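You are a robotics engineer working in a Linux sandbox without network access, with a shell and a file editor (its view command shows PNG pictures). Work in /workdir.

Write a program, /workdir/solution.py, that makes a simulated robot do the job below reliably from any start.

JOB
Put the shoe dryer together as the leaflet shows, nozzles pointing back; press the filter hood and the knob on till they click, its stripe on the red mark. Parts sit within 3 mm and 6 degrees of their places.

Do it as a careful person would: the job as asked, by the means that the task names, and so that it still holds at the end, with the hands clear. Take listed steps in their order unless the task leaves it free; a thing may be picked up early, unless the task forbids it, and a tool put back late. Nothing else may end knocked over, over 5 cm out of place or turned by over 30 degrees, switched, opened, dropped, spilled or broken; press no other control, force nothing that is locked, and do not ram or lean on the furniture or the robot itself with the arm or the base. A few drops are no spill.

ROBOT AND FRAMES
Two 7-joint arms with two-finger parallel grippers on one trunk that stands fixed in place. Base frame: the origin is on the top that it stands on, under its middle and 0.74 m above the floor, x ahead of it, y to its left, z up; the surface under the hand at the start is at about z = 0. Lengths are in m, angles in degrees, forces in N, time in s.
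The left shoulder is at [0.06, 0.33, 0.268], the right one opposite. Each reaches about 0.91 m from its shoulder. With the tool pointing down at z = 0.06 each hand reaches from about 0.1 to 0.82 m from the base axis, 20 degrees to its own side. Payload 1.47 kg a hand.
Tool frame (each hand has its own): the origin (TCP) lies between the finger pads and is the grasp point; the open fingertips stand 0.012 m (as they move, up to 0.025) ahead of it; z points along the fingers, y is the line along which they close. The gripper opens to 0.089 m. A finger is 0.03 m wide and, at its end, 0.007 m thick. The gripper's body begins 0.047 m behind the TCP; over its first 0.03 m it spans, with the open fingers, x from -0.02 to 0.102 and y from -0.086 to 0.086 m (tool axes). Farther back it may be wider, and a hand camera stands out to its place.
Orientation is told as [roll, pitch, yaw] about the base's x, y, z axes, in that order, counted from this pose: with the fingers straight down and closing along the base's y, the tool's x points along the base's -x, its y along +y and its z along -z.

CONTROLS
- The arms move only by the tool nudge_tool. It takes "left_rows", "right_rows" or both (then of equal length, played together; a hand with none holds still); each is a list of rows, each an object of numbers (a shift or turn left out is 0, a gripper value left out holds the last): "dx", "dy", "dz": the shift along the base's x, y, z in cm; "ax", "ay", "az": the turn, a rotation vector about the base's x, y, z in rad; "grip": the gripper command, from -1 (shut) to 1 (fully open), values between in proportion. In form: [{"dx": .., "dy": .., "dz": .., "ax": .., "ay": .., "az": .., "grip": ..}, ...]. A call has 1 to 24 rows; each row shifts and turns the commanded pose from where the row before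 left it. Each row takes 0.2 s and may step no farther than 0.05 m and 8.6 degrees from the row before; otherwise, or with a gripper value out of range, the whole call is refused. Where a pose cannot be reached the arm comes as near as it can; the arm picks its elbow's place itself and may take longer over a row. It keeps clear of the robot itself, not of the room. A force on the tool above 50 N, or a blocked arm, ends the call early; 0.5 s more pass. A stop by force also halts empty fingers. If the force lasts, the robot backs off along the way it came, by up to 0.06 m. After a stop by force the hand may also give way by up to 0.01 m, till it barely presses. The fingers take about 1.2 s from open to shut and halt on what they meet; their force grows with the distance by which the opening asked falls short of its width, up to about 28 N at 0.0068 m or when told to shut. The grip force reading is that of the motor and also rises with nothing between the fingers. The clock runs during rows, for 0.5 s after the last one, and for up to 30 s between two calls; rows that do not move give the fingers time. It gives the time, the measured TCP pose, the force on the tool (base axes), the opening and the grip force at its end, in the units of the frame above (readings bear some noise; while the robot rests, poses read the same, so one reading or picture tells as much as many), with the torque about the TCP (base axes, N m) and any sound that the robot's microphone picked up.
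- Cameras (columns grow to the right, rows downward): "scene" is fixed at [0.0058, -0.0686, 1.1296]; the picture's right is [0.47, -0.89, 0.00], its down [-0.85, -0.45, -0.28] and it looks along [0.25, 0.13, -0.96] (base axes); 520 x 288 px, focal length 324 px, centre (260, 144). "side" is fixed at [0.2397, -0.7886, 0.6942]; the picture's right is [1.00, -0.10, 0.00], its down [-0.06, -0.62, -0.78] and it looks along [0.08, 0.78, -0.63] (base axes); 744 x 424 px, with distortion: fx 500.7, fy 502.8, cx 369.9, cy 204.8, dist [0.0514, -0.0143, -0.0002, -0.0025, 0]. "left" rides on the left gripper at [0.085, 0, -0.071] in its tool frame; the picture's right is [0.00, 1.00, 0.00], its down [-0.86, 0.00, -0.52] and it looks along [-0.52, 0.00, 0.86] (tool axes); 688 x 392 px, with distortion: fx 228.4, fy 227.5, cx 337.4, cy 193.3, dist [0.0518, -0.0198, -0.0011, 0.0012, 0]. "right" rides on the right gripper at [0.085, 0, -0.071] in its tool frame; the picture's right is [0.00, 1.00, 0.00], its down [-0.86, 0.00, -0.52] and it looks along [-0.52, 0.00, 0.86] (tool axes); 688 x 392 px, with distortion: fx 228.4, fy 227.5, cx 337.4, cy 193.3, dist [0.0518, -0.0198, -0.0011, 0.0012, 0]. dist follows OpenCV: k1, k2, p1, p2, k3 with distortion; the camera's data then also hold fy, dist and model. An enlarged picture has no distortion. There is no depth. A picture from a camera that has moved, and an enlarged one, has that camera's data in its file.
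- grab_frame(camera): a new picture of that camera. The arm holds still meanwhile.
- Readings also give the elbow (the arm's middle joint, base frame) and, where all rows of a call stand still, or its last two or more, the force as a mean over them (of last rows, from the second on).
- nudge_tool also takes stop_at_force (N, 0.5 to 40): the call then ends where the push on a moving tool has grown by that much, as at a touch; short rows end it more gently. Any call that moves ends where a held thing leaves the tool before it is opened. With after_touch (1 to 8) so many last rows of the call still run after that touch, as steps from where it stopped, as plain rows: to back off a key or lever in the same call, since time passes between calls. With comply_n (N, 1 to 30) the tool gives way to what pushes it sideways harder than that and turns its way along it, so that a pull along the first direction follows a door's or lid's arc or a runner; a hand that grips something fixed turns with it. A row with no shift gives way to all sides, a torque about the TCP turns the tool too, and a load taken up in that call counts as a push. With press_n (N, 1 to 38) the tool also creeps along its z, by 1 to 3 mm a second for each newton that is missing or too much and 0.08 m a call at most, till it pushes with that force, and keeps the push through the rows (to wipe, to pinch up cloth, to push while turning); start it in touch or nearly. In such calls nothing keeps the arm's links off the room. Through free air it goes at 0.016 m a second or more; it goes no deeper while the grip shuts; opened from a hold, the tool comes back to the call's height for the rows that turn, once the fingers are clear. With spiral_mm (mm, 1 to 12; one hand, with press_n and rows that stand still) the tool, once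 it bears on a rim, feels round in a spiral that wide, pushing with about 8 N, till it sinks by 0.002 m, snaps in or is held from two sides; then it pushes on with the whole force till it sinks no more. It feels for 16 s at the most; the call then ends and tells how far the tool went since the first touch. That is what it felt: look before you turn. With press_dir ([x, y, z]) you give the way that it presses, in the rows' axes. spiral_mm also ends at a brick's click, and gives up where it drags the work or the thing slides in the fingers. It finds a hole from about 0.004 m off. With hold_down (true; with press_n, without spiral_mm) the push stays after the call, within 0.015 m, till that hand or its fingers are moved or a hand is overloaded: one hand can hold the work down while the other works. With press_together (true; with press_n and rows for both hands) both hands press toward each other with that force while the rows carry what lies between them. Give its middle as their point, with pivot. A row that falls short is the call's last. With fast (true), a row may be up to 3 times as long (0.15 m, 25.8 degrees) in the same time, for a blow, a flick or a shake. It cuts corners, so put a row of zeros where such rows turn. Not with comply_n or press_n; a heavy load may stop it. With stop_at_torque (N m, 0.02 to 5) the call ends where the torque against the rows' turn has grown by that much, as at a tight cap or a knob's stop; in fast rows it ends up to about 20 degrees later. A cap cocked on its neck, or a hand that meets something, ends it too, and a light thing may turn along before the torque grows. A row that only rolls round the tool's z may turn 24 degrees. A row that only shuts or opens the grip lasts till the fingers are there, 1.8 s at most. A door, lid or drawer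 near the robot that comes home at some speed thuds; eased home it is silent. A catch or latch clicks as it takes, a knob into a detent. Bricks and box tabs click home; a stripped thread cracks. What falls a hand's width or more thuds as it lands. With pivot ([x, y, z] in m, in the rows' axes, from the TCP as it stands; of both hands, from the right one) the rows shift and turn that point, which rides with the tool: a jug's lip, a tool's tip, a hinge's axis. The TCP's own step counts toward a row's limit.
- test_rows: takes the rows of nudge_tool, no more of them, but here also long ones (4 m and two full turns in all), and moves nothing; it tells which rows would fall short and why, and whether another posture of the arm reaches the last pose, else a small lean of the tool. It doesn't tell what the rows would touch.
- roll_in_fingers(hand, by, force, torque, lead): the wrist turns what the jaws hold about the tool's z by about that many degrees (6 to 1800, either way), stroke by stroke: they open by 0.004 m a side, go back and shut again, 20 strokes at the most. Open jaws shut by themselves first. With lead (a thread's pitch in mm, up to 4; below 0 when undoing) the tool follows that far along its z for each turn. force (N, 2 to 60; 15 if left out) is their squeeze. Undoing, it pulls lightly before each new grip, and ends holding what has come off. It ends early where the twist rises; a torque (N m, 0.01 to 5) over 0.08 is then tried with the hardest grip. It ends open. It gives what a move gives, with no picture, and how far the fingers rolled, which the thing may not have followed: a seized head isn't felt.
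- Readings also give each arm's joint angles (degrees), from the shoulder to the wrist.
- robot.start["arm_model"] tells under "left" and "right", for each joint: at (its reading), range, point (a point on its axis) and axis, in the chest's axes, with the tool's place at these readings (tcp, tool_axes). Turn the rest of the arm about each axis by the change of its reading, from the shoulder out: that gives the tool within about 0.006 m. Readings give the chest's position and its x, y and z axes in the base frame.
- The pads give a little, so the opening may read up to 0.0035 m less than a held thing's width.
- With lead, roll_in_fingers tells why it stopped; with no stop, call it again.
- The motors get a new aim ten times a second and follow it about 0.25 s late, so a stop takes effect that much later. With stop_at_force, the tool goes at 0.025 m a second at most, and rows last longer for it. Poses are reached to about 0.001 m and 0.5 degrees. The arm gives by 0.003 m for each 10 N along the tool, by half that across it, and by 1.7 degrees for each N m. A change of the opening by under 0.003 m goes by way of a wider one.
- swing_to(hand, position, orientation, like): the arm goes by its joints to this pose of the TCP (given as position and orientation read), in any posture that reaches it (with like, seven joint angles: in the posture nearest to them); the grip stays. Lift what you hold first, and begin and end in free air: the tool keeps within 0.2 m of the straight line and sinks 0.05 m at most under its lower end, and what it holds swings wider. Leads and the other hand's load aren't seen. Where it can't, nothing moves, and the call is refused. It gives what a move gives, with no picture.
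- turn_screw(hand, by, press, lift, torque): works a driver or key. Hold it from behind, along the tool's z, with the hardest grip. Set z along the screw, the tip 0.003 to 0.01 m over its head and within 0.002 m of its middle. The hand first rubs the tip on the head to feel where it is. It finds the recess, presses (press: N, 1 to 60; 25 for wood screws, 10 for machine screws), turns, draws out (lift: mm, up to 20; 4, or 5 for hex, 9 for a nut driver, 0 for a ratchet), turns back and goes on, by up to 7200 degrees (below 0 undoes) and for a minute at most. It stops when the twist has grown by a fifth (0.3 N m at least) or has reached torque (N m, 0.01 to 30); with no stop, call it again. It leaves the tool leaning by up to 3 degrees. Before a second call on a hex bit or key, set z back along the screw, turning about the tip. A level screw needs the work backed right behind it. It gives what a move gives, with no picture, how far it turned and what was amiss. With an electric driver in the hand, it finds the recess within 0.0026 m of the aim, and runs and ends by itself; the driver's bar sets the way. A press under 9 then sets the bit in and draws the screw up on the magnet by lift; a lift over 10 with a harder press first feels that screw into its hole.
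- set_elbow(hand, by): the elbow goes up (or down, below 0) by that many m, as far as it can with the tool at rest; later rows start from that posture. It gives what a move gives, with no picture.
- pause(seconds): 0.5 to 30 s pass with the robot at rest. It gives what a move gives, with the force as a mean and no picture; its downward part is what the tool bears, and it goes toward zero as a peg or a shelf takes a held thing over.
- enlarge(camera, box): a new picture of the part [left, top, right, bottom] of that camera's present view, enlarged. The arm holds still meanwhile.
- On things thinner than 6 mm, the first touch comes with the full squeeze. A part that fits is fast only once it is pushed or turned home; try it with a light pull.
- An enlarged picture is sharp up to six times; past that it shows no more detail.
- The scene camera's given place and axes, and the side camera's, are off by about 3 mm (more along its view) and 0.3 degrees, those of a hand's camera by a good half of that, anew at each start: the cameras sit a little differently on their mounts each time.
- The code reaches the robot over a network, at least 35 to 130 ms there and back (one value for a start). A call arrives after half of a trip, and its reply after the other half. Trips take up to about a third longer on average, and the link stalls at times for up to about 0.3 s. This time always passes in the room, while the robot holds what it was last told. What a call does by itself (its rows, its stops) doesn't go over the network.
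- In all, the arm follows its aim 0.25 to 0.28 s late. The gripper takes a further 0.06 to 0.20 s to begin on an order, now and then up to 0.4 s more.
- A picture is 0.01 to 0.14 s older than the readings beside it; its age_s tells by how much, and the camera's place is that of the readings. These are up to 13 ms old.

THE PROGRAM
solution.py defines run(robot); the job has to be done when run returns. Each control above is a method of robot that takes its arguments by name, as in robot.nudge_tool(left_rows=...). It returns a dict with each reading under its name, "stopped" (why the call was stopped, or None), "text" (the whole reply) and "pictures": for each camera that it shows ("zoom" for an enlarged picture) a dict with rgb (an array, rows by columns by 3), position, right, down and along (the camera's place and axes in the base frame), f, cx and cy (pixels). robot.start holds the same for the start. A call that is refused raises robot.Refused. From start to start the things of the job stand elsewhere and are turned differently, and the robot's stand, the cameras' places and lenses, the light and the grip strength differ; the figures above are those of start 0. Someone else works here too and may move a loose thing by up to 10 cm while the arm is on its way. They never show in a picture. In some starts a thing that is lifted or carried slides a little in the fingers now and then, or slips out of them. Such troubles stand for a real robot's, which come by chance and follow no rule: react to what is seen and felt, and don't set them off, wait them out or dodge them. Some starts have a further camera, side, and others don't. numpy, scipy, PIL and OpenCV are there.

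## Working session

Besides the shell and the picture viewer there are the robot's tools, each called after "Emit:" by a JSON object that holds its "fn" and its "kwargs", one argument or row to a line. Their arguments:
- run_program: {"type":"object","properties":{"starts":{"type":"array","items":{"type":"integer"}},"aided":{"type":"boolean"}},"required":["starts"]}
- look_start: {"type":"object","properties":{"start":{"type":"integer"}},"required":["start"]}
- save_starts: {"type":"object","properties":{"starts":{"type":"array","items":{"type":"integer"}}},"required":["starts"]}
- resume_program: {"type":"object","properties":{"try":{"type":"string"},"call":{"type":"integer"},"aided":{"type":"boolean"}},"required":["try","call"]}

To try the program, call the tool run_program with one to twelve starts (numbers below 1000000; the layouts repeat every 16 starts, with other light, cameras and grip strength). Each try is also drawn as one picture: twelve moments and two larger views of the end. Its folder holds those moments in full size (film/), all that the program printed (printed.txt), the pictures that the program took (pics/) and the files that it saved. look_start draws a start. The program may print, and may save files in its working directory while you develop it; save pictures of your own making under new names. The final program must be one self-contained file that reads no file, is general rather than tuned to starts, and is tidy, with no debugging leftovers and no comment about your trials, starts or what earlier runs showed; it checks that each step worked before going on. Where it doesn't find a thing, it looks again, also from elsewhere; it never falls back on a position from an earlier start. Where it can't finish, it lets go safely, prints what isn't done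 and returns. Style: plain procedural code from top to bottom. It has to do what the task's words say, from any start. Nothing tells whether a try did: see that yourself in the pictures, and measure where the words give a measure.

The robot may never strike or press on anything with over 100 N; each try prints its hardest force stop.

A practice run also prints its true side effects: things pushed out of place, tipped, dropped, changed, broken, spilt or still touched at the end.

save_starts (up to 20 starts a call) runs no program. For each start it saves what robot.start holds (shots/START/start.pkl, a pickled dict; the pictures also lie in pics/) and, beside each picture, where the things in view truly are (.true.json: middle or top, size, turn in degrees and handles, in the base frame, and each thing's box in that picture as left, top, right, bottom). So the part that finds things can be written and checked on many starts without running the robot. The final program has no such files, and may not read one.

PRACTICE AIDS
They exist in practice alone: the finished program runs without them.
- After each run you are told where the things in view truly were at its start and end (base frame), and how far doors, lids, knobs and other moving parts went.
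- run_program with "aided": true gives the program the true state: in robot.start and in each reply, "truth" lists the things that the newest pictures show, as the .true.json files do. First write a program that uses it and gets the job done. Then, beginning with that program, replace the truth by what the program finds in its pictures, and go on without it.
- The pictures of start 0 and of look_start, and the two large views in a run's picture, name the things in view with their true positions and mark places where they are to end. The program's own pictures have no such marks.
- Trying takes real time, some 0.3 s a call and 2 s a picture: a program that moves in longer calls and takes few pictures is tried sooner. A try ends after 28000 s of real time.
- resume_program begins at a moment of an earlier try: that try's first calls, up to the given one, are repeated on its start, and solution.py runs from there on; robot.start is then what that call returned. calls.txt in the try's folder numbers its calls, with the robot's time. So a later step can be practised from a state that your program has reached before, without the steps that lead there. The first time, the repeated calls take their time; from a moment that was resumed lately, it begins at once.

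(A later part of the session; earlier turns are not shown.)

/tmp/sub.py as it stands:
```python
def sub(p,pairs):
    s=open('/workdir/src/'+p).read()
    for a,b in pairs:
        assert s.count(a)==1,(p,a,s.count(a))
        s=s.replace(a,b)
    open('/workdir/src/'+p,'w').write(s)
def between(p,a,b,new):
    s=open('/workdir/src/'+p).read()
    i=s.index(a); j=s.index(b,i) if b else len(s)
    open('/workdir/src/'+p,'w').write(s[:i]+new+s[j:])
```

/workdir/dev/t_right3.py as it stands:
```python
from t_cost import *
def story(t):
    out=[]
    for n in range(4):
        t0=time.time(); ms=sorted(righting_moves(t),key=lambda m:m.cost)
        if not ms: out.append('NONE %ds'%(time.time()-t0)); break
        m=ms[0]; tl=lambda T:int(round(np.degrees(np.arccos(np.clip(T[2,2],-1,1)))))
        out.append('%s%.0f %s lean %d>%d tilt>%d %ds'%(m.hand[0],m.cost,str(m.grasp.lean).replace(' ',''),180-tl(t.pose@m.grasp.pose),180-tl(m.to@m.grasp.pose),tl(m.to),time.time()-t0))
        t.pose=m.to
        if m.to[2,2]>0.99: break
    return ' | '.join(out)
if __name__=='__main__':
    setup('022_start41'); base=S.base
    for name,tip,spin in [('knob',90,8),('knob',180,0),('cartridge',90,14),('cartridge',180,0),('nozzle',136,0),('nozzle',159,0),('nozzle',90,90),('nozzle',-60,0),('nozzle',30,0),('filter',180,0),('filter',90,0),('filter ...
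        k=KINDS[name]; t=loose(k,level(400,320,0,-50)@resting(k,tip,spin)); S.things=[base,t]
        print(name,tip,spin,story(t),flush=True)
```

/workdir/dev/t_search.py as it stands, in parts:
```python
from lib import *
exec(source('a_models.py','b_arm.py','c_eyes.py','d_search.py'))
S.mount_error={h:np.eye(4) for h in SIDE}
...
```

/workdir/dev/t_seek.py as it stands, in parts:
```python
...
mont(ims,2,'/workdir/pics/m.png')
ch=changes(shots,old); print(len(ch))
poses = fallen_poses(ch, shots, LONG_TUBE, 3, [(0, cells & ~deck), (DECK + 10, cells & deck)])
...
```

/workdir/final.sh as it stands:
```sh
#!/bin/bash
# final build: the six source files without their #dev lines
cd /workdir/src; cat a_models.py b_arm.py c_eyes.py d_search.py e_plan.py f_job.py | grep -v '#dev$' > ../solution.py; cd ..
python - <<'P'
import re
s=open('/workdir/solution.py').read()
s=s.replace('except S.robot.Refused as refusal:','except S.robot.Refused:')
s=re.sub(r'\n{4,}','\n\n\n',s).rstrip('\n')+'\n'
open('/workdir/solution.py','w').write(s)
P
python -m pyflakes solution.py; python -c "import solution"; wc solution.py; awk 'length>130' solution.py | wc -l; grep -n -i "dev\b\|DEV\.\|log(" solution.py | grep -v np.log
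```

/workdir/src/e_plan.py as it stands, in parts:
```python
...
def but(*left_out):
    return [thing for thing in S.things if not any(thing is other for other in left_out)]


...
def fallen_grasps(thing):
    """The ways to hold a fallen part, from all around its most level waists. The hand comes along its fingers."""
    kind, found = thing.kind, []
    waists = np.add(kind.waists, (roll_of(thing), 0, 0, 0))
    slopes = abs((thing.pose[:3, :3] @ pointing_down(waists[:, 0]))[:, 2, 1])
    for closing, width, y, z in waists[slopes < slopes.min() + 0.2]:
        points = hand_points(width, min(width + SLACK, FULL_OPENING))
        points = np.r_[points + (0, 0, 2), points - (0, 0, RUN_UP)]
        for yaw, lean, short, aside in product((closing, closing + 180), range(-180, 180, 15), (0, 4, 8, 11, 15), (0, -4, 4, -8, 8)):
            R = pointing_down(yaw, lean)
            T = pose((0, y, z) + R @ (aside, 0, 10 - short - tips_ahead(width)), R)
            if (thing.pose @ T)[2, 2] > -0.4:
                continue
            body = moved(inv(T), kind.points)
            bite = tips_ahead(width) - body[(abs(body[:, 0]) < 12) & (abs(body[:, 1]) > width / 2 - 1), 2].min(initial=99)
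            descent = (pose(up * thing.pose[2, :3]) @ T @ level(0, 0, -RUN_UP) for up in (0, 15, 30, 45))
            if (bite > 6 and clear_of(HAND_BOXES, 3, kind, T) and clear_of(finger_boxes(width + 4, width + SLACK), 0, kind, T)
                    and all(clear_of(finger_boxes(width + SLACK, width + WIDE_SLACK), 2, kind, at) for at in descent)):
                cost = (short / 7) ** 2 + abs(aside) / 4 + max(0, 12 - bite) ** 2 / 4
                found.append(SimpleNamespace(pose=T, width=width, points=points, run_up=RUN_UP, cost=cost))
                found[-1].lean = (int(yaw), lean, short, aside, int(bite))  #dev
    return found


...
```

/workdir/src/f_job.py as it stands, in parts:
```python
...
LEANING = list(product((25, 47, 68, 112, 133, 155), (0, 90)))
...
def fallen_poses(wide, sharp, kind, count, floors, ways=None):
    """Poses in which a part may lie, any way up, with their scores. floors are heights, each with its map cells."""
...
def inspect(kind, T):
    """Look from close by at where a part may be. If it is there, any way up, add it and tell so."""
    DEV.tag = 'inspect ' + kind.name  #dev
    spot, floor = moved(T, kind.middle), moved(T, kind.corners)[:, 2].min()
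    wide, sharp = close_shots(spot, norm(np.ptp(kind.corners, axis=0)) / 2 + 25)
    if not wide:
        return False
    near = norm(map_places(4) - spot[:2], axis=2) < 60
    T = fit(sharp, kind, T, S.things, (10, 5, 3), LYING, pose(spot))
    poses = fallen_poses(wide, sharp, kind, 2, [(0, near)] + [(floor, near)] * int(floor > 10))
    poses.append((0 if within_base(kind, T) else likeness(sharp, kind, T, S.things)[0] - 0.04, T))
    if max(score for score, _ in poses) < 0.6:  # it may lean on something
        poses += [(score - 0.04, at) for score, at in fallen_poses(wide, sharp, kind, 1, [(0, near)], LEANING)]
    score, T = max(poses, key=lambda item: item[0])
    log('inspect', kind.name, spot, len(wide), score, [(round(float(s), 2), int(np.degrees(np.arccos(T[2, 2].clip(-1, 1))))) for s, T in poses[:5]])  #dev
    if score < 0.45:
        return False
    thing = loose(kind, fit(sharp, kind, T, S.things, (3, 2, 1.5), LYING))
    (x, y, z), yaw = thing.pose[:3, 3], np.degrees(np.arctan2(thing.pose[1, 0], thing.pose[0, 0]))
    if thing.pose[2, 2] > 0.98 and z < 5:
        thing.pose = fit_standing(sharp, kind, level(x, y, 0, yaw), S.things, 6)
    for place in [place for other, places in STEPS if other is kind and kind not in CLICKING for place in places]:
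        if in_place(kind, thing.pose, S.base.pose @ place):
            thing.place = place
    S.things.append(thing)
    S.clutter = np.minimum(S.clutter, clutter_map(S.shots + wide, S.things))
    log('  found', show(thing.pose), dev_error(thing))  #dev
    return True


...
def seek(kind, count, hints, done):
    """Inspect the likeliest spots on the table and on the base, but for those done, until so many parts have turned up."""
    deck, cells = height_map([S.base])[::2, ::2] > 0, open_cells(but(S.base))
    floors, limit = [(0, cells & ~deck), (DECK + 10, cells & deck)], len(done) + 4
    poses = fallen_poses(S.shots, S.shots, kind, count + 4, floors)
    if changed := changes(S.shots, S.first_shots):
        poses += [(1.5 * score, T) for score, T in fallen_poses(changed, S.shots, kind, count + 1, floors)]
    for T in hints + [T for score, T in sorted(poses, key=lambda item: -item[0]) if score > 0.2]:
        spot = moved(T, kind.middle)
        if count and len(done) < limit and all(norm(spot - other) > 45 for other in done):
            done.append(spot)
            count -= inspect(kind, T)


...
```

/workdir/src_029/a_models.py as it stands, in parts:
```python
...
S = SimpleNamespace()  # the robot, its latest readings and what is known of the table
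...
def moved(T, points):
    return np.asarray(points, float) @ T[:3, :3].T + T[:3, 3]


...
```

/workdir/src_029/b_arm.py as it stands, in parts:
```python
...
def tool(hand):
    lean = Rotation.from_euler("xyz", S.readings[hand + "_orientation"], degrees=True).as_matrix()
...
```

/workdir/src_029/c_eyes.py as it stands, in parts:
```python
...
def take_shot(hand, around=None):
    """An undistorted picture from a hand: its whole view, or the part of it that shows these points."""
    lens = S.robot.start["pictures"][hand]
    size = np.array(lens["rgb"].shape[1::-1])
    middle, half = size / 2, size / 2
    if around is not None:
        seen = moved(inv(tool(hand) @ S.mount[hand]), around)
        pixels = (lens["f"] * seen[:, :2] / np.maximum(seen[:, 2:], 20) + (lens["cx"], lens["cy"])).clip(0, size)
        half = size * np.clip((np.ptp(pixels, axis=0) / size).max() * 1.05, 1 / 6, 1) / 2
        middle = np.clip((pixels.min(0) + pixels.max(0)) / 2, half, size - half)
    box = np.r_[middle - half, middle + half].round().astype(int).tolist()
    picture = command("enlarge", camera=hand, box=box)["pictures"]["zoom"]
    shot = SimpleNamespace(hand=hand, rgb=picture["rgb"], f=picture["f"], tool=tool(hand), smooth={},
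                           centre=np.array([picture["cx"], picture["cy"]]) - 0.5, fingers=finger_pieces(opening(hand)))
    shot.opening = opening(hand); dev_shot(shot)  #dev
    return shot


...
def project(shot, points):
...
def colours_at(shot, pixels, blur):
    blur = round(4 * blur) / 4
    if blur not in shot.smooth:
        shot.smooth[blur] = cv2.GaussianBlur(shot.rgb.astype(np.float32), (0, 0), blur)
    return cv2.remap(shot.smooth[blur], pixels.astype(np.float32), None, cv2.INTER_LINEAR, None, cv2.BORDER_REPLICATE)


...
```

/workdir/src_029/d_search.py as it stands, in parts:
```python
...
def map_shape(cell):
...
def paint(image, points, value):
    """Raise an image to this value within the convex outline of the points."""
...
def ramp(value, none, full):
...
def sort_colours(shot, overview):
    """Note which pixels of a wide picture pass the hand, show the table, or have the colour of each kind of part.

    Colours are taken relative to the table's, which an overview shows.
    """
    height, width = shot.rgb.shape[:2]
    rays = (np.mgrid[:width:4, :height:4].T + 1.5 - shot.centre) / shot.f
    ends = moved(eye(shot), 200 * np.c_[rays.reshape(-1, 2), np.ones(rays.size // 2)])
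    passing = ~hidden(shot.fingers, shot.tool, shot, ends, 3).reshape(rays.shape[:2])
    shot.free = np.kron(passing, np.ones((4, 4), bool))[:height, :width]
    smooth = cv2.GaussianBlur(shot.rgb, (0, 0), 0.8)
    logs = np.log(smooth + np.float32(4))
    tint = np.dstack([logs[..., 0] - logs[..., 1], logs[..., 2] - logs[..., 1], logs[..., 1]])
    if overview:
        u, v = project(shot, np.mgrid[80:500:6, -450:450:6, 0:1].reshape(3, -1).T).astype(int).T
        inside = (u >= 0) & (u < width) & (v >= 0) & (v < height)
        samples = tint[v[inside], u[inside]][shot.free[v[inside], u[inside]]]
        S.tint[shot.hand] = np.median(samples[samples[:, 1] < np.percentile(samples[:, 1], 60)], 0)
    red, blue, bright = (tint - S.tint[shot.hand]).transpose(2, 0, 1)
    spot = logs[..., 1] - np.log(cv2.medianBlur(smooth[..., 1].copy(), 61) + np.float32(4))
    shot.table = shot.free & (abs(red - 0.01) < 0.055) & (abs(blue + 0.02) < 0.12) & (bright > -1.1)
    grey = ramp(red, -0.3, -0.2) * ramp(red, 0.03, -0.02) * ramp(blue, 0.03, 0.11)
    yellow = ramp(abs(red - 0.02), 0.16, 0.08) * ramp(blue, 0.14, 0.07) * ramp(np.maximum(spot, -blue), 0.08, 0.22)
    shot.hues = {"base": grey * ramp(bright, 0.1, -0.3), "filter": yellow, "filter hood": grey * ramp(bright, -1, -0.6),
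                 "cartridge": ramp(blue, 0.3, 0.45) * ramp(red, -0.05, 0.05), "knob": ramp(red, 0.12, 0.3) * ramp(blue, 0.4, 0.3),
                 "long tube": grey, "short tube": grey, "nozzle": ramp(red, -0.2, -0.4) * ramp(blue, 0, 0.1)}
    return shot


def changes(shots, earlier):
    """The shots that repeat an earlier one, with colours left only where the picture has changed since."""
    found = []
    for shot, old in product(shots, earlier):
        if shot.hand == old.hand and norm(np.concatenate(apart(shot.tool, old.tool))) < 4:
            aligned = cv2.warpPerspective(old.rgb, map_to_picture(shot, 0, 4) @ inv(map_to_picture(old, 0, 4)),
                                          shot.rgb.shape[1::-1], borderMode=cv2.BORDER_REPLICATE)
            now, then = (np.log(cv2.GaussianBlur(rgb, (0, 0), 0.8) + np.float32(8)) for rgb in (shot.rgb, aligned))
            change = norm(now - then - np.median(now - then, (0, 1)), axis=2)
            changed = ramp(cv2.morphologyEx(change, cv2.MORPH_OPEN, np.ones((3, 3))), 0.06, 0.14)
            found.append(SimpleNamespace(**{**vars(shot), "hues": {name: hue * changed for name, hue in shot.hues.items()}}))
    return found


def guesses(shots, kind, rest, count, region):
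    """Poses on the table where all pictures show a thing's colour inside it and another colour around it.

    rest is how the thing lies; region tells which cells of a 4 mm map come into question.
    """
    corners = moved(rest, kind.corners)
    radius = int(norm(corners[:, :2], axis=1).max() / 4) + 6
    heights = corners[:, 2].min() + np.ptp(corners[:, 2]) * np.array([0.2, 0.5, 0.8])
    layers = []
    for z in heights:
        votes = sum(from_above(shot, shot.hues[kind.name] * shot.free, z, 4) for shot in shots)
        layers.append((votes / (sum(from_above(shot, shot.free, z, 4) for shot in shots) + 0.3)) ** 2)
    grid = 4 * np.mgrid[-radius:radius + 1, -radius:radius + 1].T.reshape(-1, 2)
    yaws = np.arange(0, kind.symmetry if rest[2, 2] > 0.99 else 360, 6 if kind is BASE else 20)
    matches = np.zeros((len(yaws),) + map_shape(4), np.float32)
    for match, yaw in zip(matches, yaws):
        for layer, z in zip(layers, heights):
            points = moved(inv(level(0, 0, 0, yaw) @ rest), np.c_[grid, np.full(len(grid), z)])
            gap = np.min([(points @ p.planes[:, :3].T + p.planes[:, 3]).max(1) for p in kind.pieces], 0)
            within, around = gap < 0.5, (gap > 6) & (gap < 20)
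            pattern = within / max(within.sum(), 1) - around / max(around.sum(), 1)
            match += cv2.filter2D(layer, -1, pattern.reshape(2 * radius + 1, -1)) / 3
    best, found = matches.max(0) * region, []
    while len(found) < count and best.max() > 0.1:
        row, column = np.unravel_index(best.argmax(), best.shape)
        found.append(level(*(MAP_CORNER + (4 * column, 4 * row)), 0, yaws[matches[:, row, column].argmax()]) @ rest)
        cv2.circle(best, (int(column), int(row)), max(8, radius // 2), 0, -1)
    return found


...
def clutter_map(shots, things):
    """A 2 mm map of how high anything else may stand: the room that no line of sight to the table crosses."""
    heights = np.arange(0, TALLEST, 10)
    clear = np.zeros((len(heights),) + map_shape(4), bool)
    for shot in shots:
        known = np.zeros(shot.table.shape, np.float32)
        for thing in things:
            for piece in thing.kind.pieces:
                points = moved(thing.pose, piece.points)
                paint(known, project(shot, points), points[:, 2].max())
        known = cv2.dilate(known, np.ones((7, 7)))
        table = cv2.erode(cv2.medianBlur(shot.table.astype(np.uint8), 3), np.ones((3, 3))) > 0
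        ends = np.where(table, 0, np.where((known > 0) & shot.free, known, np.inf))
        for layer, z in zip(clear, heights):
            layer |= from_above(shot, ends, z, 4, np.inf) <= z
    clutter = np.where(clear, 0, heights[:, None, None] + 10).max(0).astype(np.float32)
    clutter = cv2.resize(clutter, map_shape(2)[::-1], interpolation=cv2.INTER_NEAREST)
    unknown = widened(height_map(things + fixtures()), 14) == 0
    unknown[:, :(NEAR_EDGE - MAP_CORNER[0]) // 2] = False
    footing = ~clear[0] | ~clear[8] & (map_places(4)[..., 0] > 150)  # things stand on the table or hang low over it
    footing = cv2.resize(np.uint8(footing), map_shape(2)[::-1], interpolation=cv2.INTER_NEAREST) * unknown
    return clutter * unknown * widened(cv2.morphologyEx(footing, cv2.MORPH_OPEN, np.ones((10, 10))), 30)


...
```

```bash
cd /workdir/dev; cat > /tmp/e1.py <<'P'
from sub import *
sub('f_job.py',[
('''        poses += [(score - 0.04, at) for score, at in fallen_poses(wide, sharp, kind, 1, [(0, near)], LEANING)]
''','''        poses += fallen_poses(wide, sharp, kind, 1, [(0, near)], LEANING)
'''),
('''    if score < 0.45:
''','''    if score < 0.5 - 0.03 * len(wide):
'''),
('changes(S.shots, S.first_shots)','changes(S.shots, S.first_shots, but(S.base))'),
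])
sub('d_search.py',[
('''def changes(shots, earlier):
    """The shots that repeat an earlier one, with colours left only where the picture has changed since."""
''','''def silhouettes(shot, things):
    """An image that holds the heights of these things where a shot shows them, and 0 elsewhere."""
    image = np.zeros(shot.table.shape, np.float32)
    for thing in things:
        for piece in thing.kind.pieces:
            points = moved(thing.pose, piece.points)
            paint(image, project(shot, points), points[:, 2].max())
    return image


def changes(shots, earlier, things):
    """The shots that repeat an earlier one, with colours left only where something other than these things is new."""
'''),
('''            changed = ramp(cv2.morphologyEx(change, cv2.MORPH_OPEN, np.ones((3, 3))), 0.06, 0.14)
''','''            change[silhouettes(shot, things) > 0] = 0
            changed = ramp(cv2.morphologyEx(change, cv2.MORPH_OPEN, np.ones((3, 3))), 0.06, 0.14)
'''),
('''        known = np.zeros(shot.table.shape, np.float32)
        for thing in things:
            for piece in thing.kind.pieces:
                points = moved(thing.pose, piece.points)
                paint(known, project(shot, points), points[:, 2].max())
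        known = cv2.dilate(known, np.ones((7, 7)))
''','''        known = cv2.dilate(silhouettes(shot, things), np.ones((7, 7)))
'''),
])
P
PYTHONPATH=. python /tmp/e1.py
sed -i 's/changes(shots,old)/changes(shots,old,but(S.base))/' t_seek.py
(python t_seek.py | tail -2) & (timeout 550 python t_right3.py 0) ; wait
```

```text
knob 90 8 l55 (82,90,0,0,14) lean 0>0 tilt>90 3s | l13 (82,60,8,8,9) lean 30>60 tilt>0 1s
cartridge 90 14 l14 (76,60,8,-4,10) lean 30>60 tilt>0 2s
12
16.62369155883789 [(0.53, 671, -106, 16), (0.49, 672, -108, 25), (0.42, 670, -106, 16), (0.35, 623, -112, 75), (0.35, 623, -112, 75), (0.34, 672, -109, 22), (0.27, 622, -111, 63), (0.27, 622, -111, 63), (0.25, 719, -104, 19), (0.25, 621, -113, 28), (0.23, 618, -113, 28), (0.22, 617, -108, 16), (0.21, 719, -107, 25), (0.21, 619, -108, 16), (0.18, 719, -105, 21), (0.15, 720, -107, 28)]
nozzle 136 0 l29 (270,-75,11,8,26) lean 61>45 tilt>30 10s | l3 (270,0,4,0,35) lean 30>0 tilt>0 4s
nozzle 90 90 l13 (0,60,8,0,16) lean 30>60 tilt>0 4s
nozzle 30 0 l3 (270,0,4,0,35) lean 30>0 tilt>0 5s
filter 90 0 l20 (90,60,8,8,21) lean 30>60 tilt>0 2s
filter hood 90 90 l13 (0,60,8,4,36) lean 30>60 tilt>0 3s
long tube 90 90 l11 (180,-60,4,0,20) lean 30>60 tilt>0 8s
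```

```bash
cd /workdir/dev; timeout 550 python t_right3.py 1; cd ..; ./final.sh; awk 'length>130 {print FILENAME": "FNR": "length}' solution.py
```

```text
knob 180 0 l50 (0,150,11,0,9) lean 30>60 tilt>90 7s | r26 (0,60,8,8,10) lean 30>60 tilt>0 1s
cartridge 180 0 l50 (90,150,15,0,14) lean 30>60 tilt>90 14s | r22 (90,60,8,0,11) lean 30>60 tilt>0 2s
nozzle 159 0 l44 (90,150,0,0,40) lean 9>14 tilt>136 12s | l21 (90,90,0,0,26) lean 46>60 tilt>30 10s | l4 (90,0,4,0,35) lean 30>0 tilt>0 5s
nozzle -60 0 l5 (90,-45,0,0,24) lean 15>45 tilt>0 8s
filter 180 0 l47 (0,150,8,-4,17) lean 30>60 tilt>90 9s | r25 (0,60,8,8,28) lean 30>60 tilt>0 3s
filter hood 180 0 r49 (90,150,4,-4,24) lean 30>60 tilt>90 8s | r12 (90,60,8,4,23) lean 30>60 tilt>0 3s
short tube 90 0 l10 (270,-60,4,0,26) lean 30>60 tilt>0 7s
short tube 180 0 l40 (270,-135,4,-8,29) lean 45>45 tilt>90 16s | l10 (270,-60,4,0,26) lean 30>60 tilt>0 7s
 1645 10851 82043 solution.py
1
solution.py: 825: 133
python3.13: No module named pyflakes
```

```bash
cd /workdir/dev; cat > /tmp/e1.py <<'P'
from sub import *
sub('e_plan.py',[
('''        for yaw, lean, short, aside in product((closing, closing + 180), range(-180, 180, 15), (0, 4, 8, 11, 15), (0, -4, 4, -8, 8)):
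''','''        ways = product((closing, closing + 180), range(-180, 180, 15), (0, 4, 8, 11, 15), (0, -4, 4, -8, 8))
        for yaw, lean, short, aside in ways:
'''),
])
P
PYTHONPATH=. python /tmp/e1.py; cd ..; ./final.sh 2>&1 | grep -v pyflakes
cat > dev/lint.py <<'P'
import ast,builtins,collections,symtable
src=open('/workdir/solution.py').read(); tree=ast.parse(src)
loads=collections.Counter(n.id for n in ast.walk(tree) if isinstance(n,ast.Name) and isinstance(n.ctx,ast.Load))
st=symtable.symtable(src,'s','exec'); glob={s.get_name() for s in st.get_symbols() if s.is_assigned() or s.is_imported() or s.is_namespace()}
print('unused globals',[g for g in glob if not loads[g]])
def walk(t):
    for s in t.get_symbols():
        if s.is_global() and s.is_referenced() and s.get_name() not in glob and not hasattr(builtins,s.get_name()): print('undefined',t.get_name(),s.get_name())
    for c in t.get_children(): walk(c)
walk(st)
for f in tree.body:
    if isinstance(f,ast.FunctionDef):
        L={n.id for n in ast.walk(f) if isinstance(n,ast.Name) and isinstance(n.ctx,ast.Load)}
        W={n.id for n in ast.walk(f) if isinstance(n,ast.Name) and isinstance(n.ctx,ast.Store)}|{a.arg for a in f.args.args}
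        if W-L-{'_'}: print(f.name,'unused',W-L-{'_'})
        if W&glob: print(f.name,'shadows',W&glob)
attrs=collections.Counter((n.attr,type(n.ctx).__name__) for n in ast.walk(tree) if isinstance(n,ast.Attribute))
kw={k.arg for n in ast.walk(tree) if isinstance(n,ast.Call) and getattr(n.func,'id','')=='SimpleNamespace' for k in n.keywords}
print('attrs never read',[a for a in kw|{a for a,c in attrs if c=='Store'} if a and not attrs[(a,'Load')]])
P
python dev/lint.py
```

```text
 1646 10854 82063 solution.py
0
unused globals ['run']
base_shape shadows {'at'}
tube_shape shadows {'shoulder'}
tips_ahead shadows {'opening'}
seen_edges shadows {'at'}
fit shadows {'calibrate'}
guesses unused {'match'}
clutter_map unused {'layer'}
fallen_grasps shadows {'at'}
strain shadows {'at'}
effort shadows {'at'}
moves shadows {'at'}
onward_efforts shadows {'at'}
righting_moves shadows {'at'}
route shadows {'at'}
travel shadows {'at'}
fallen_poses shadows {'at'}
pick shadows {'at'}
first_in_reach shadows {'at'}
attrs never read []
```

Emit:
{"fn": "run_program", "kwargs": {
  "starts": [50,51,52,53,54,55,56,57,58,59,60,61]
}}

```text
start 50: the simulator could not run this start; take another

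start 51: the simulator could not run this start; take another

start 52: the program ran to its end; ended at 893 s after 508 calls; force stops 0; side effects: none; picture: runs/030_start52/film.png
truly, at the start (base frame, m): shoe dryer base middle [0.38, -0.01, 0.038], turned -86.0 degrees; short air tube middle [0.487, 0.274, 0.045], turned -164.0 degrees; shoe nozzle middle [0.394, 0.368, 0.043], turned 45.0 degrees; long air tube middle [0.408, 0.229, 0.07], turned -27.0 degrees; shoe nozzle middle [0.242, 0.231, 0.043], turned -156.0 degrees; long air tube middle [0.193, -0.234, 0.07], turned 143.0 degrees; shoe nozzle middle [0.402, -0.284, 0.043], turned 67.0 degrees; short air tube middle [0.421, -0.423, 0.045], turned 175.0 degrees; shoe nozzle middle [0.27, -0.405, 0.043], turned 48.0 degrees; air filter middle [0.172, -0.016, 0.01], turned 10.0 degrees; scent cartridge middle [0.59, -0.283, 0.02], turned -117.0 degrees; filter hood middle [0.222, 0.095, 0.013], turned 114.0 degrees; timer knob middle [0.172, -0.104, 0.009], turned -174.0 degrees; new brush middle [0.41, -0.515, 0.063], turned 0.0 degrees; leaflet middle [0.629, 0.016, 0.133], turned -90.0 degrees; wheel cradle middle [0.41, -0.515, 0.013], turned -90.0 degrees
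truly, at the end (base frame, m): shoe dryer base middle [0.38, -0.01, 0.038], turned -86.0 degrees; short air tube middle [0.412, 0.11, 0.101], turned 94.0 degrees; shoe nozzle middle [0.443, -0.045, 0.224], turned -87.0 degrees; long air tube middle [0.417, 0.032, 0.126], turned 94.0 degrees; shoe nozzle middle [0.433, 0.112, 0.174], turned -86.0 degrees; long air tube middle [0.423, -0.046, 0.126], turned 93.0 degrees; shoe nozzle middle [0.438, 0.034, 0.224], turned -86.0 degrees; short air tube middle [0.428, -0.123, 0.101], turned -85.0 degrees; shoe nozzle middle [0.449, -0.121, 0.174], turned -85.0 degrees; air filter middle [0.332, 0.075, 0.066], turned -86.0 degrees; scent cartridge middle [0.339, -0.024, 0.076], turned 168.0 degrees; filter hood middle [0.332, 0.075, 0.069], turned -86.0 degrees; timer knob middle [0.345, -0.107, 0.065], turned -85.0 degrees; new brush middle [0.41, -0.515, 0.063], turned 0.0 degrees; end cap middle [0.285, -0.66, 0.095], turned 90.0 degrees; shaft spacer middle [0.285, -0.68, 0.095], turned 90.0 degrees

start 53: the simulator could not run this start; take another

start 54: the program ran to its end; ended at 918 s after 521 calls; force stops 0; side effects: none; picture: runs/030_start54/film.png
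truly, at the start (base frame, m): shoe dryer base middle [0.406, -0.074, 0.038], turned -93.0 degrees; short air tube middle [0.303, 0.195, 0.045], turned -122.0 degrees; shoe nozzle middle [0.42, 0.29, 0.043], turned 99.0 degrees; long air tube middle [0.387, 0.177, 0.07], turned -108.0 degrees; shoe nozzle middle [0.564, 0.19, 0.043], turned -144.0 degrees; long air tube middle [0.473, -0.344, 0.07], turned 71.0 degrees; shoe nozzle middle [0.365, -0.293, 0.043], turned -96.0 degrees; short air tube middle [0.263, -0.386, 0.045], turned -33.0 degrees; shoe nozzle middle [0.576, -0.412, 0.043], turned -145.0 degrees; air filter middle [0.179, -0.074, 0.01], turned -122.0 degrees; scent cartridge middle [0.206, -0.493, 0.02], turned 120.0 degrees; filter hood middle [0.148, 0.206, 0.013], turned -121.0 degrees; timer knob middle [0.227, -0.198, 0.009], turned -89.0 degrees; new brush middle [0.41, -0.615, 0.063], turned 0.0 degrees; leaflet middle [0.628, -0.101, 0.133], turned -90.0 degrees; wheel cradle middle [0.41, -0.615, 0.013], turned -90.0 degrees
truly, at the end (base frame, m): shoe dryer base middle [0.406, -0.074, 0.038], turned -93.0 degrees; short air tube middle [0.452, 0.041, 0.101], turned -92.0 degrees; shoe nozzle middle [0.468, -0.038, 0.224], turned -93.0 degrees; long air tube middle [0.447, -0.037, 0.126], turned 87.0 degrees; shoe nozzle middle [0.472, 0.04, 0.174], turned -92.0 degrees; long air tube middle [0.444, -0.115, 0.126], turned -94.0 degrees; shoe nozzle middle [0.46, -0.194, 0.174], turned -93.0 degrees; short air tube middle [0.439, -0.193, 0.101], turned -93.0 degrees; shoe nozzle middle [0.464, -0.117, 0.224], turned -93.0 degrees; air filter middle [0.369, 0.016, 0.066], turned 87.0 degrees; scent cartridge middle [0.363, -0.084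, 0.076], turned 96.0 degrees; filter hood middle [0.368, 0.016, 0.069], turned -93.0 degrees; timer knob middle [0.359, -0.167, 0.065], turned -93.0 degrees; lint filter middle [0.266, 0.585, 0.096], turned -90.0 degrees; wall brush middle [0.336, 0.585, 0.096], turned -90.0 degrees; wall brush middle [0.186, 0.585, 0.096], turned -90.0 degrees

start 55: the simulator could not run this start; take another

start 56: the simulator could not run this start; take another

start 57: the program ran to its end; ended at 816 s after 475 calls; force stops 0; side effects: none; picture: runs/030_start57/film.png
truly, at the start (base frame, m): shoe dryer base middle [0.35, 0.045, 0.038], turned -90.0 degrees; short air tube middle [0.48, 0.292, 0.045], turned -12.0 degrees; shoe nozzle middle [0.379, 0.394, 0.043], turned 123.0 degrees; long air tube middle [0.487, 0.182, 0.07], turned 9.0 degrees; shoe nozzle middle [0.165, 0.205, 0.043], turned 99.0 degrees; long air tube middle [0.322, -0.163, 0.07], turned -133.0 degrees; shoe nozzle middle [0.177, 0.117, 0.043], turned -89.0 degrees; short air tube middle [0.341, -0.39, 0.045], turned 103.0 degrees; shoe nozzle middle [0.513, -0.295, 0.043], turned -179.0 degrees; air filter middle [0.342, 0.278, 0.01], turned -68.0 degrees; scent cartridge middle [0.391, -0.225, 0.02], turned 94.0 degrees; filter hood middle [0.263, 0.257, 0.013], turned -92.0 degrees; timer knob middle [0.194, -0.209, 0.009], turned 155.0 degrees; leaflet middle [0.639, 0.072, 0.133], turned -89.0 degrees
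truly, at the end (base frame, m): shoe dryer base middle [0.35, 0.045, 0.038], turned -90.0 degrees; short air tube middle [0.39, 0.162, 0.101], turned -90.0 degrees; shoe nozzle middle [0.41, 0.005, 0.224], turned -90.0 degrees; long air tube middle [0.39, 0.084, 0.126], turned 90.0 degrees; shoe nozzle middle [0.41, 0.162, 0.174], turned -90.0 degrees; long air tube middle [0.39, 0.006, 0.126], turned 90.0 degrees; shoe nozzle middle [0.41, -0.072, 0.174], turned -90.0 degrees; short air tube middle [0.39, -0.072, 0.101], turned -90.0 degrees; shoe nozzle middle [0.41, 0.084, 0.224], turned -90.0 degrees; air filter middle [0.308, 0.133, 0.066], turned 90.0 degrees; scent cartridge middle [0.308, 0.032, 0.076], turned 84.0 degrees; filter hood middle [0.308, 0.133, 0.069], turned 90.0 degrees; timer knob middle [0.308, -0.05, 0.065], turned -90.0 degrees; end cap middle [0.285, -0.61, 0.095], turned 90.0 degrees; shaft spacer middle [0.285, -0.63, 0.095], turned 90.0 degrees; new brush middle [0.41, -0.465, 0.063], turned 0.0 degrees

start 58: the program ran to its end; ended at 1179 s after 643 calls; force stops 0; side effects: none; picture: runs/030_start58/film.png
truly, at the start (base frame, m): shoe dryer base middle [0.335, -0.006, 0.038], turned -79.0 degrees; short air tube middle [0.176, 0.405, 0.045], turned -133.0 degrees; shoe nozzle middle [0.158, 0.207, 0.043], turned -88.0 degrees; long air tube middle [0.489, 0.108, 0.07], turned 22.0 degrees; shoe nozzle middle [0.291, 0.268, 0.043], turned -98.0 degrees; long air tube middle [0.524, -0.246, 0.07], turned -65.0 degrees; shoe nozzle middle [0.097, -0.201, 0.043], turned 158.0 degrees; short air tube middle [0.426, -0.228, 0.045], turned 87.0 degrees; shoe nozzle middle [0.311, -0.321, 0.043],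 turned -118.0 degrees; air filter middle [0.136, -0.073, 0.01], turned -73.0 degrees; scent cartridge middle [0.138, 0.017, 0.02], turned -158.0 degrees; filter hood middle [0.544, 0.346, 0.013], turned -98.0 degrees; timer knob middle [0.465, -0.377, 0.009], turned 82.0 degrees; new brush middle [0.41, -0.515, 0.063], turned 0.0 degrees; wheel cradle middle [0.41, -0.515, 0.013], turned -90.0 degrees; end cap middle [0.285, -0.66, 0.095], turned 90.0 degrees
truly, at the end (base frame, m): shoe dryer base middle [0.335, -0.006, 0.038], turned -79.0 degrees; short air tube middle [0.352, 0.116, 0.101], turned -79.0 degrees; shoe nozzle middle [0.373, 0.12, 0.174], turned -79.0 degrees; long air tube middle [0.367, 0.04, 0.126], turned -80.0 degrees; shoe nozzle middle [0.387, 0.044, 0.224], turned -79.0 degrees; long air tube middle [0.381, -0.037, 0.126], turned 100.0 degrees; shoe nozzle middle [0.416, -0.109, 0.174], turned -79.0 degrees; short air tube middle [0.396, -0.113, 0.101], turned 101.0 degrees; shoe nozzle middle [0.402, -0.033, 0.224], turned -79.0 degrees; air filter middle [0.277, 0.073, 0.066], turned -80.0 degrees; scent cartridge middle [0.296, -0.026, 0.076], turned 74.0 degrees; filter hood middle [0.278, 0.073, 0.069], turned 101.0 degrees; timer knob middle [0.311, -0.107, 0.065], turned -80.0 degrees; new brush middle [0.41, -0.515, 0.063], turned 0.0 degrees; end cap middle [0.285, -0.66, 0.095], turned 90.0 degrees; shaft spacer middle [0.285, -0.68, 0.095], turned 90.0 degrees
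Trouble: the filter is not where it was seen

start 59: the program ran to its end; ended at 925 s after 508 calls; force stops 0; side effects: none; picture: runs/030_start59/film.png
truly, at the start (base frame, m): shoe dryer base middle [0.226, 0.06, 0.038], turned 134.0 degrees; short air tube middle [0.446, 0.177, 0.045], turned 103.0 degrees; shoe nozzle middle [0.134, 0.497, 0.043], turned 23.0 degrees; long air tube middle [0.45, 0.085, 0.07], turned -170.0 degrees; shoe nozzle middle [0.318, 0.338, 0.043], turned 9.0 degrees; long air tube middle [0.282, -0.188, 0.07], turned 155.0 degrees; shoe nozzle middle [0.446, -0.008, 0.043], turned -177.0 degrees; short air tube middle [0.566, -0.155, 0.045], turned 14.0 degrees; shoe nozzle middle [0.385, -0.239, 0.043], turned 23.0 degrees; air filter middle [0.209, 0.353, 0.01], turned -60.0 degrees; scent cartridge middle [0.203, -0.187, 0.02], turned -121.0 degrees; filter hood middle [0.528, 0.453, 0.013], turned -6.0 degrees; timer knob middle [0.307, -0.313, 0.009], turned 138.0 degrees; new brush middle [0.41, -0.415, 0.063], turned 0.0 degrees; wheel cradle middle [0.41, -0.415, 0.013], turned -90.0 degrees; leaflet middle [0.629, 0.11, 0.133], turned -88.0 degrees
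truly, at the end (base frame, m): shoe dryer base middle [0.226, 0.06, 0.038], turned 134.0 degrees; short air tube middle [0.278, -0.052, 0.101], turned 134.0 degrees; shoe nozzle middle [0.264, -0.067, 0.174], turned 134.0 degrees; long air tube middle [0.224, 0.005, 0.126], turned -46.0 degrees; shoe nozzle middle [0.156, 0.046, 0.224], turned 134.0 degrees; long air tube middle [0.17, 0.06, 0.126], turned -46.0 degrees; shoe nozzle middle [0.102, 0.102, 0.174], turned 133.0 degrees; short air tube middle [0.116, 0.117, 0.101], turned 134.0 degrees; shoe nozzle middle [0.209, -0.009, 0.224], turned 133.0 degrees; air filter middle [0.317, 0.025, 0.066], turned 134.0 degrees; scent cartridge middle [0.249, 0.098, 0.076], turned 176.0 degrees; filter hood middle [0.317, 0.026, 0.069], turned 134.0 degrees; timer knob middle [0.19, 0.158, 0.065], turned 134.0 degrees; end cap middle [0.285, -0.56, 0.095], turned 90.0 degrees; shaft spacer middle [0.285, -0.58, 0.095], turned 90.0 degrees; worn brush middle [0.285, -0.606, 0.095], turned -90.0 degrees

start 60: the program ran to its end; ended at 859 s after 490 calls; force stops 0; side effects: none; picture: runs/030_start60/film.png
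truly, at the start (base frame, m): shoe dryer base middle [0.343, 0.108, 0.038], turned -15.0 degrees; short air tube middle [0.463, 0.504, 0.045], turned -28.0 degrees; shoe nozzle middle [0.349, 0.329, 0.043], turned -8.0 degrees; long air tube middle [0.261, 0.397, 0.07], turned 3.0 degrees; shoe nozzle middle [0.205, 0.309, 0.043], turned -91.0 degrees; long air tube middle [0.477, -0.202, 0.07], turned 18.0 degrees; shoe nozzle middle [0.367, -0.125, 0.043], turned -16.0 degrees; short air tube middle [0.174, -0.178, 0.045], turned -108.0 degrees; shoe nozzle middle [0.316, -0.283, 0.043], turned 168.0 degrees; air filter middle [0.455, 0.309, 0.01], turned -27.0 degrees; scent cartridge middle [0.109, 0.049, 0.02], turned 5.0 degrees; filter hood middle [0.092, 0.505, 0.013], turned 67.0 degrees; timer knob middle [0.576, -0.137, 0.009], turned 2.0 degrees; leaflet middle [0.637, 0.109, 0.133], turned -92.0 degrees
truly, at the end (base frame, m): shoe dryer base middle [0.343, 0.108, 0.038], turned -15.0 degrees; short air tube middle [0.241, 0.178, 0.101], turned -15.0 degrees; shoe nozzle middle [0.472, 0.136, 0.174], turned -16.0 degrees; long air tube middle [0.392, 0.136, 0.126], turned -15.0 degrees; shoe nozzle middle [0.247, 0.197, 0.174], turned -15.0 degrees; long air tube middle [0.316, 0.157, 0.126], turned 164.0 degrees; shoe nozzle middle [0.397, 0.156, 0.224], turned -16.0 degrees; short air tube middle [0.467, 0.116, 0.101], turned 164.0 degrees; shoe nozzle middle [0.322, 0.177, 0.224], turned -16.0 degrees; air filter middle [0.247, 0.092, 0.066], turned -15.0 degrees; scent cartridge middle [0.344, 0.065, 0.076], turned 48.0 degrees; filter hood middle [0.247, 0.091, 0.069], turned -15.0 degrees; timer knob middle [0.424, 0.042, 0.065], turned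 -16.0 degrees; end cap middle [0.285, -0.56, 0.095], turned 90.0 degrees; shaft spacer middle [0.285, -0.58, 0.095], turned 90.0 degrees; worn brush middle [0.285, -0.606, 0.095], turned -90.0 degrees

start 61: the simulator could not run this start; take another
```

```bash
cd /workdir; cp solution.py final_030.py; ls -d runs/030*; for d in runs/030*; do echo $d $(ls $d | tr '\n' ' '); cat $d/printed.txt | head -5; done; free -m; df -h /workdir /tmp | cat
```

```text
runs/030_start50
runs/030_start51
runs/030_start52
runs/030_start53
runs/030_start54
runs/030_start55
runs/030_start56
runs/030_start57
runs/030_start58
runs/030_start59
runs/030_start60
runs/030_start61
runs/030_start50 pics printed.txt solution.py
Trouble: the cartridge is not where it was seen
runs/030_start51 pics printed.txt solution.py
Trouble: the short tube slipped from the fingers
runs/030_start52 calls.txt film film.png pics printed.txt solution.py
runs/030_start53 pics printed.txt solution.py
runs/030_start54 calls.txt film film.png pics printed.txt solution.py
runs/030_start55 pics printed.txt solution.py
runs/030_start56 pics printed.txt solution.py
runs/030_start57 calls.txt film film.png pics printed.txt solution.py
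runs/030_start58 calls.txt film film.png pics printed.txt solution.py
Trouble: the filter is not where it was seen
runs/030_start59 calls.txt film film.png pics printed.txt solution.py
runs/030_start60 calls.txt film film.png pics printed.txt solution.py
runs/030_start61 pics printed.txt solution.py
               total        used        free      shared  buff/cache   available
Mem:            3984         374        3622          13         224        3610
Swap:              0           0           0
Filesystem      Size  Used Avail Use% Mounted on
/dev/vda        252G  6.5G   75G   8% /
/dev/vda        252G  6.5G   75G   8% /
```

View /workdir/runs/030_start58/film.png

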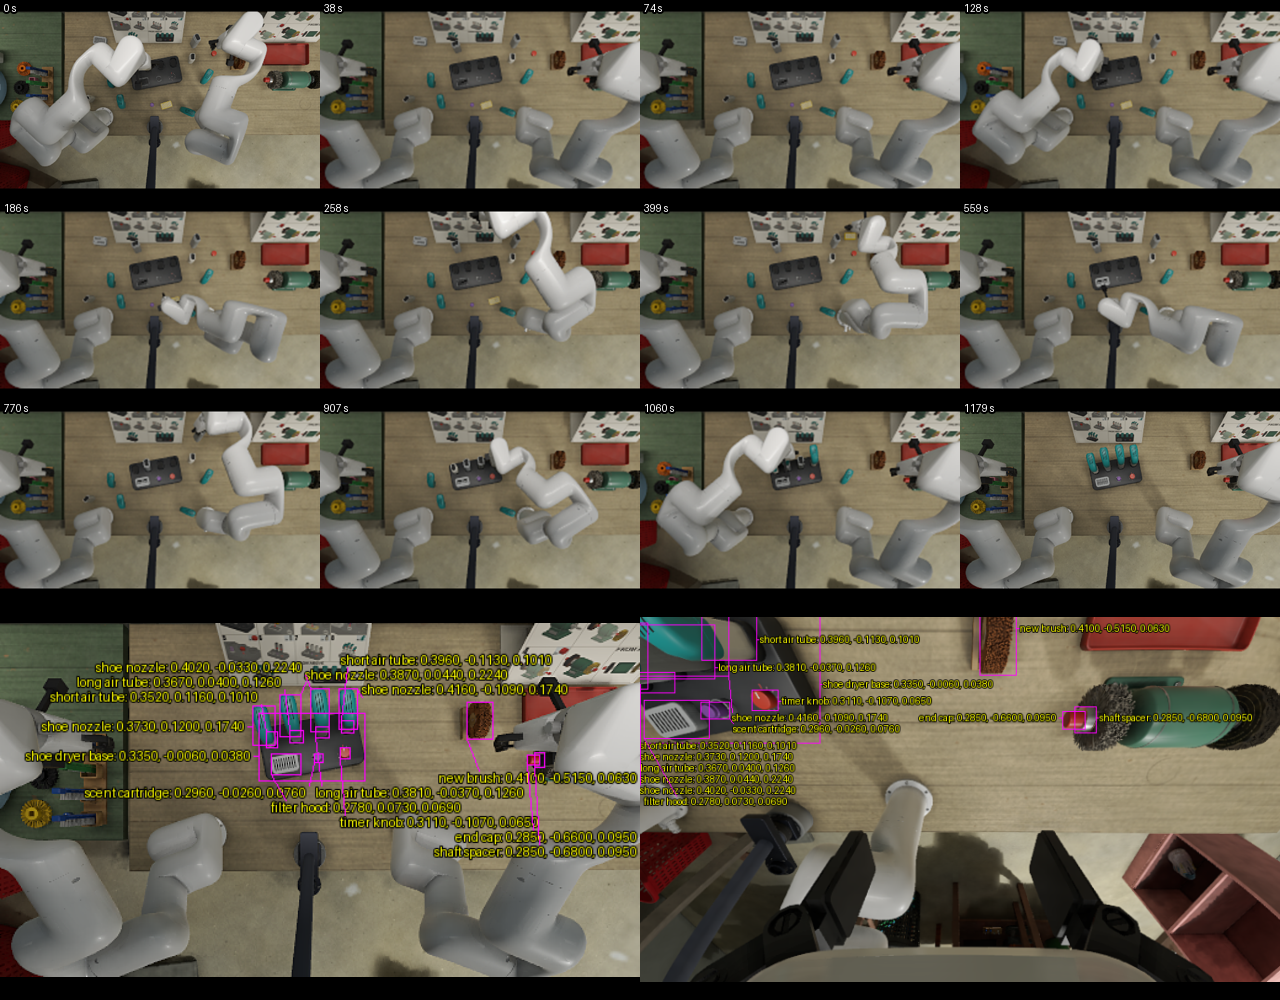

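```bash
cd /workdir; for d in runs/030*; do f=$(ls $d/pics | sort -n | head -1); l=$(ls -t $d/pics | head -1); echo $d n=$(ls $d/pics | wc -l) first $(stat -c %y $d/pics/$(ls -tr $d/pics | head -1) | cut -c12-19) last $l $(stat -c %y $d/pics/$l | cut -c12-19) sol $(stat -c %y $d/solution.py | cut -c12-19) printed $(stat -c %y $d/printed.txt | cut -c12-19); done; dmesg 2>/dev/null | tail -8; uptime
```

```text
runs/030_start50 n=186 first 00:00:00 last 000_left.json 00:00:00 sol 02:53:00 printed 03:04:01
runs/030_start51 n=190 first 00:00:00 last 000_left.json 00:00:00 sol 02:52:34 printed 03:10:01
runs/030_start52 n=258 first 00:00:00 last 000_left.json 00:00:00 sol 02:52:11 printed 02:52:12
runs/030_start53 n=160 first 00:00:00 last 000_left.json 00:00:00 sol 02:52:11 printed 02:52:12
runs/030_start54 n=270 first 00:00:00 last 000_left.json 00:00:00 sol 02:52:35 printed 02:52:35
runs/030_start55 n=192 first 00:00:00 last 000_left.json 00:00:00 sol 02:53:03 printed 02:53:03
runs/030_start56 n=170 first 00:00:00 last 000_left.json 00:00:00 sol 02:52:36 printed 02:52:37
runs/030_start57 n=252 first 00:00:00 last 000_left.json 00:00:00 sol 02:53:02 printed 02:53:03
runs/030_start58 n=310 first 00:00:00 last 000_left.json 00:00:00 sol 02:52:12 printed 03:00:03
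runs/030_start59 n=258 first 00:00:00 last 000_left.json 00:00:00 sol 02:53:00 printed 02:53:01
runs/030_start60 n=252 first 00:00:00 last 000_left.json 00:00:00 sol 02:52:12 printed 02:52:12
runs/030_start61 n=194 first 00:00:00 last 000_left.json 00:00:00 sol 02:52:35 printed 02:52:35
 03:35:40 up 14:35,  0 users,  load average: 0.00, 2.23, 8.09
```

```bash
cd /workdir/dev; cat > /tmp/e1.py <<'P'
from sub import *
sub('c_eyes.py',[
('''    blur = round(4 * blur) / 4
    if blur not in shot.smooth:
        shot.smooth[blur] = cv2.GaussianBlur(shot.rgb.astype(np.float32), (0, 0), blur)
    return cv2.remap(shot.smooth[blur], pixels.astype(np.float32), None, cv2.INTER_LINEAR, None, cv2.BORDER_REPLICATE)
''','''    blur = round(4 * blur) / 4
    low, high = np.array([pixels.min((0, 1)) - 4 * blur - 2, pixels.max((0, 1)) + 4 * blur + 3]).clip(0).astype(int)
    window = cv2.GaussianBlur(shot.rgb[low[1]:high[1], low[0]:high[0]].astype(np.float32), (0, 0), blur)
    return cv2.remap(window, np.float32(pixels - low), None, cv2.INTER_LINEAR, None, cv2.BORDER_REPLICATE)
'''),
(''' tool=tool(hand), smooth={},
''',''' tool=tool(hand),
'''),
])
sub('d_search.py',[
('''    shot.hues = {"base": grey * ramp(bright, 0.1, -0.3), "filter": yellow, "filter hood": grey * ramp(bright, -1, -0.6),
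                 "cartridge": ramp(blue, 0.3, 0.45) * ramp(red, -0.05, 0.05), "knob": ramp(red, 0.12, 0.3) * ramp(blue, 0.4, 0.3),
                 "long tube": grey, "short tube": grey, "nozzle": ramp(red, -0.2, -0.4) * ramp(blue, 0, 0.1)}
''','''    hues = {"base": grey * ramp(bright, 0.1, -0.3), "filter": yellow, "filter hood": grey * ramp(bright, -1, -0.6),
            "cartridge": ramp(blue, 0.3, 0.45) * ramp(red, -0.05, 0.05), "knob": ramp(red, 0.12, 0.3) * ramp(blue, 0.4, 0.3),
            "long tube": grey, "short tube": grey, "nozzle": ramp(red, -0.2, -0.4) * ramp(blue, 0, 0.1)}
    shot.hues = {name: np.uint8(255.5 * hue * shot.free) for name, hue in hues.items()}
'''),
('''            found.append(SimpleNamespace(**{**vars(shot), "hues": {name: hue * changed for name, hue in shot.hues.items()}}))
''','''            hues = {name: np.uint8(hue * changed) for name, hue in shot.hues.items()}
            found.append(SimpleNamespace(**{**vars(shot), "hues": hues}))
'''),
('''shot.hues[kind.name] * shot.free, z, 4) for shot in shots)
''','''shot.hues[kind.name], z, 4) for shot in shots) / 255
'''),
('''    matches = np.zeros((len(yaws),) + map_shape(4), np.float32)
    for match, yaw in zip(matches, yaws):
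''','''    best, best_yaw = np.zeros((2,) + map_shape(4), np.float32)
    for yaw in yaws:
        match = 0
'''),
('''            match += cv2.filter2D(layer, -1, pattern.reshape(2 * radius + 1, -1)) / 3
    best, found = matches.max(0) * region, []
''','''            match += cv2.filter2D(layer, -1, pattern.reshape(2 * radius + 1, -1)) / 3
        best_yaw[match > best], best = yaw, np.maximum(best, match)
    best, found = best * region, []
'''),
('''0, yaws[matches[:, row, column].argmax()]) @ rest)''','''0, best_yaw[row, column]) @ rest)'''),
])
P
PYTHONPATH=. python /tmp/e1.py; sed -i 's/; print(\[len(s.smooth) for s in shots\])//; /^print(\[len(s.smooth)/d' t_mem.py; python t_mem.py
```

```text
start 90 peak 91 0.0s
loaded 129 peak 129 0.1s
13 (389, 688, 3)
colours 184 peak 184 0.4s
base 188 peak 188 4.0s
parts 188 peak 188 45.3s
clutter 186 peak 217 45.5s
[[270.15, 39.23, 135.23], [356.34, -208.13, -179.16], [248.35, -184.12, -116.18], [444.22, 324.79, 77.82], [395.16, 428.77, 103.68], [504.05, -237.61, 45.61], [320.81, 500.57, 73.73], [298.59, -372.31, 22.75], [330.44, 280.05, 37.86], [634.82, 420.91, 97.58], [171.14, 250.02, 165.33], [243.66, -265.99, 47.21], [550.61, -307.6, 175.76]]
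moves 189 peak 217 45.9s
moves2 237 peak 237 49.0s
seek 237 peak 237 62.0s
changes 237 peak 237 62.2s
```

```bash
cd /workdir; rm -rf runs/zz; ./final.sh 2>&1 | grep -v pyflakes; python dev/lint.py | grep -v "shadows"
```

```text
 1650 10895 82280 solution.py
0
unused globals ['run']
clutter_map unused {'layer'}
attrs never read []
```

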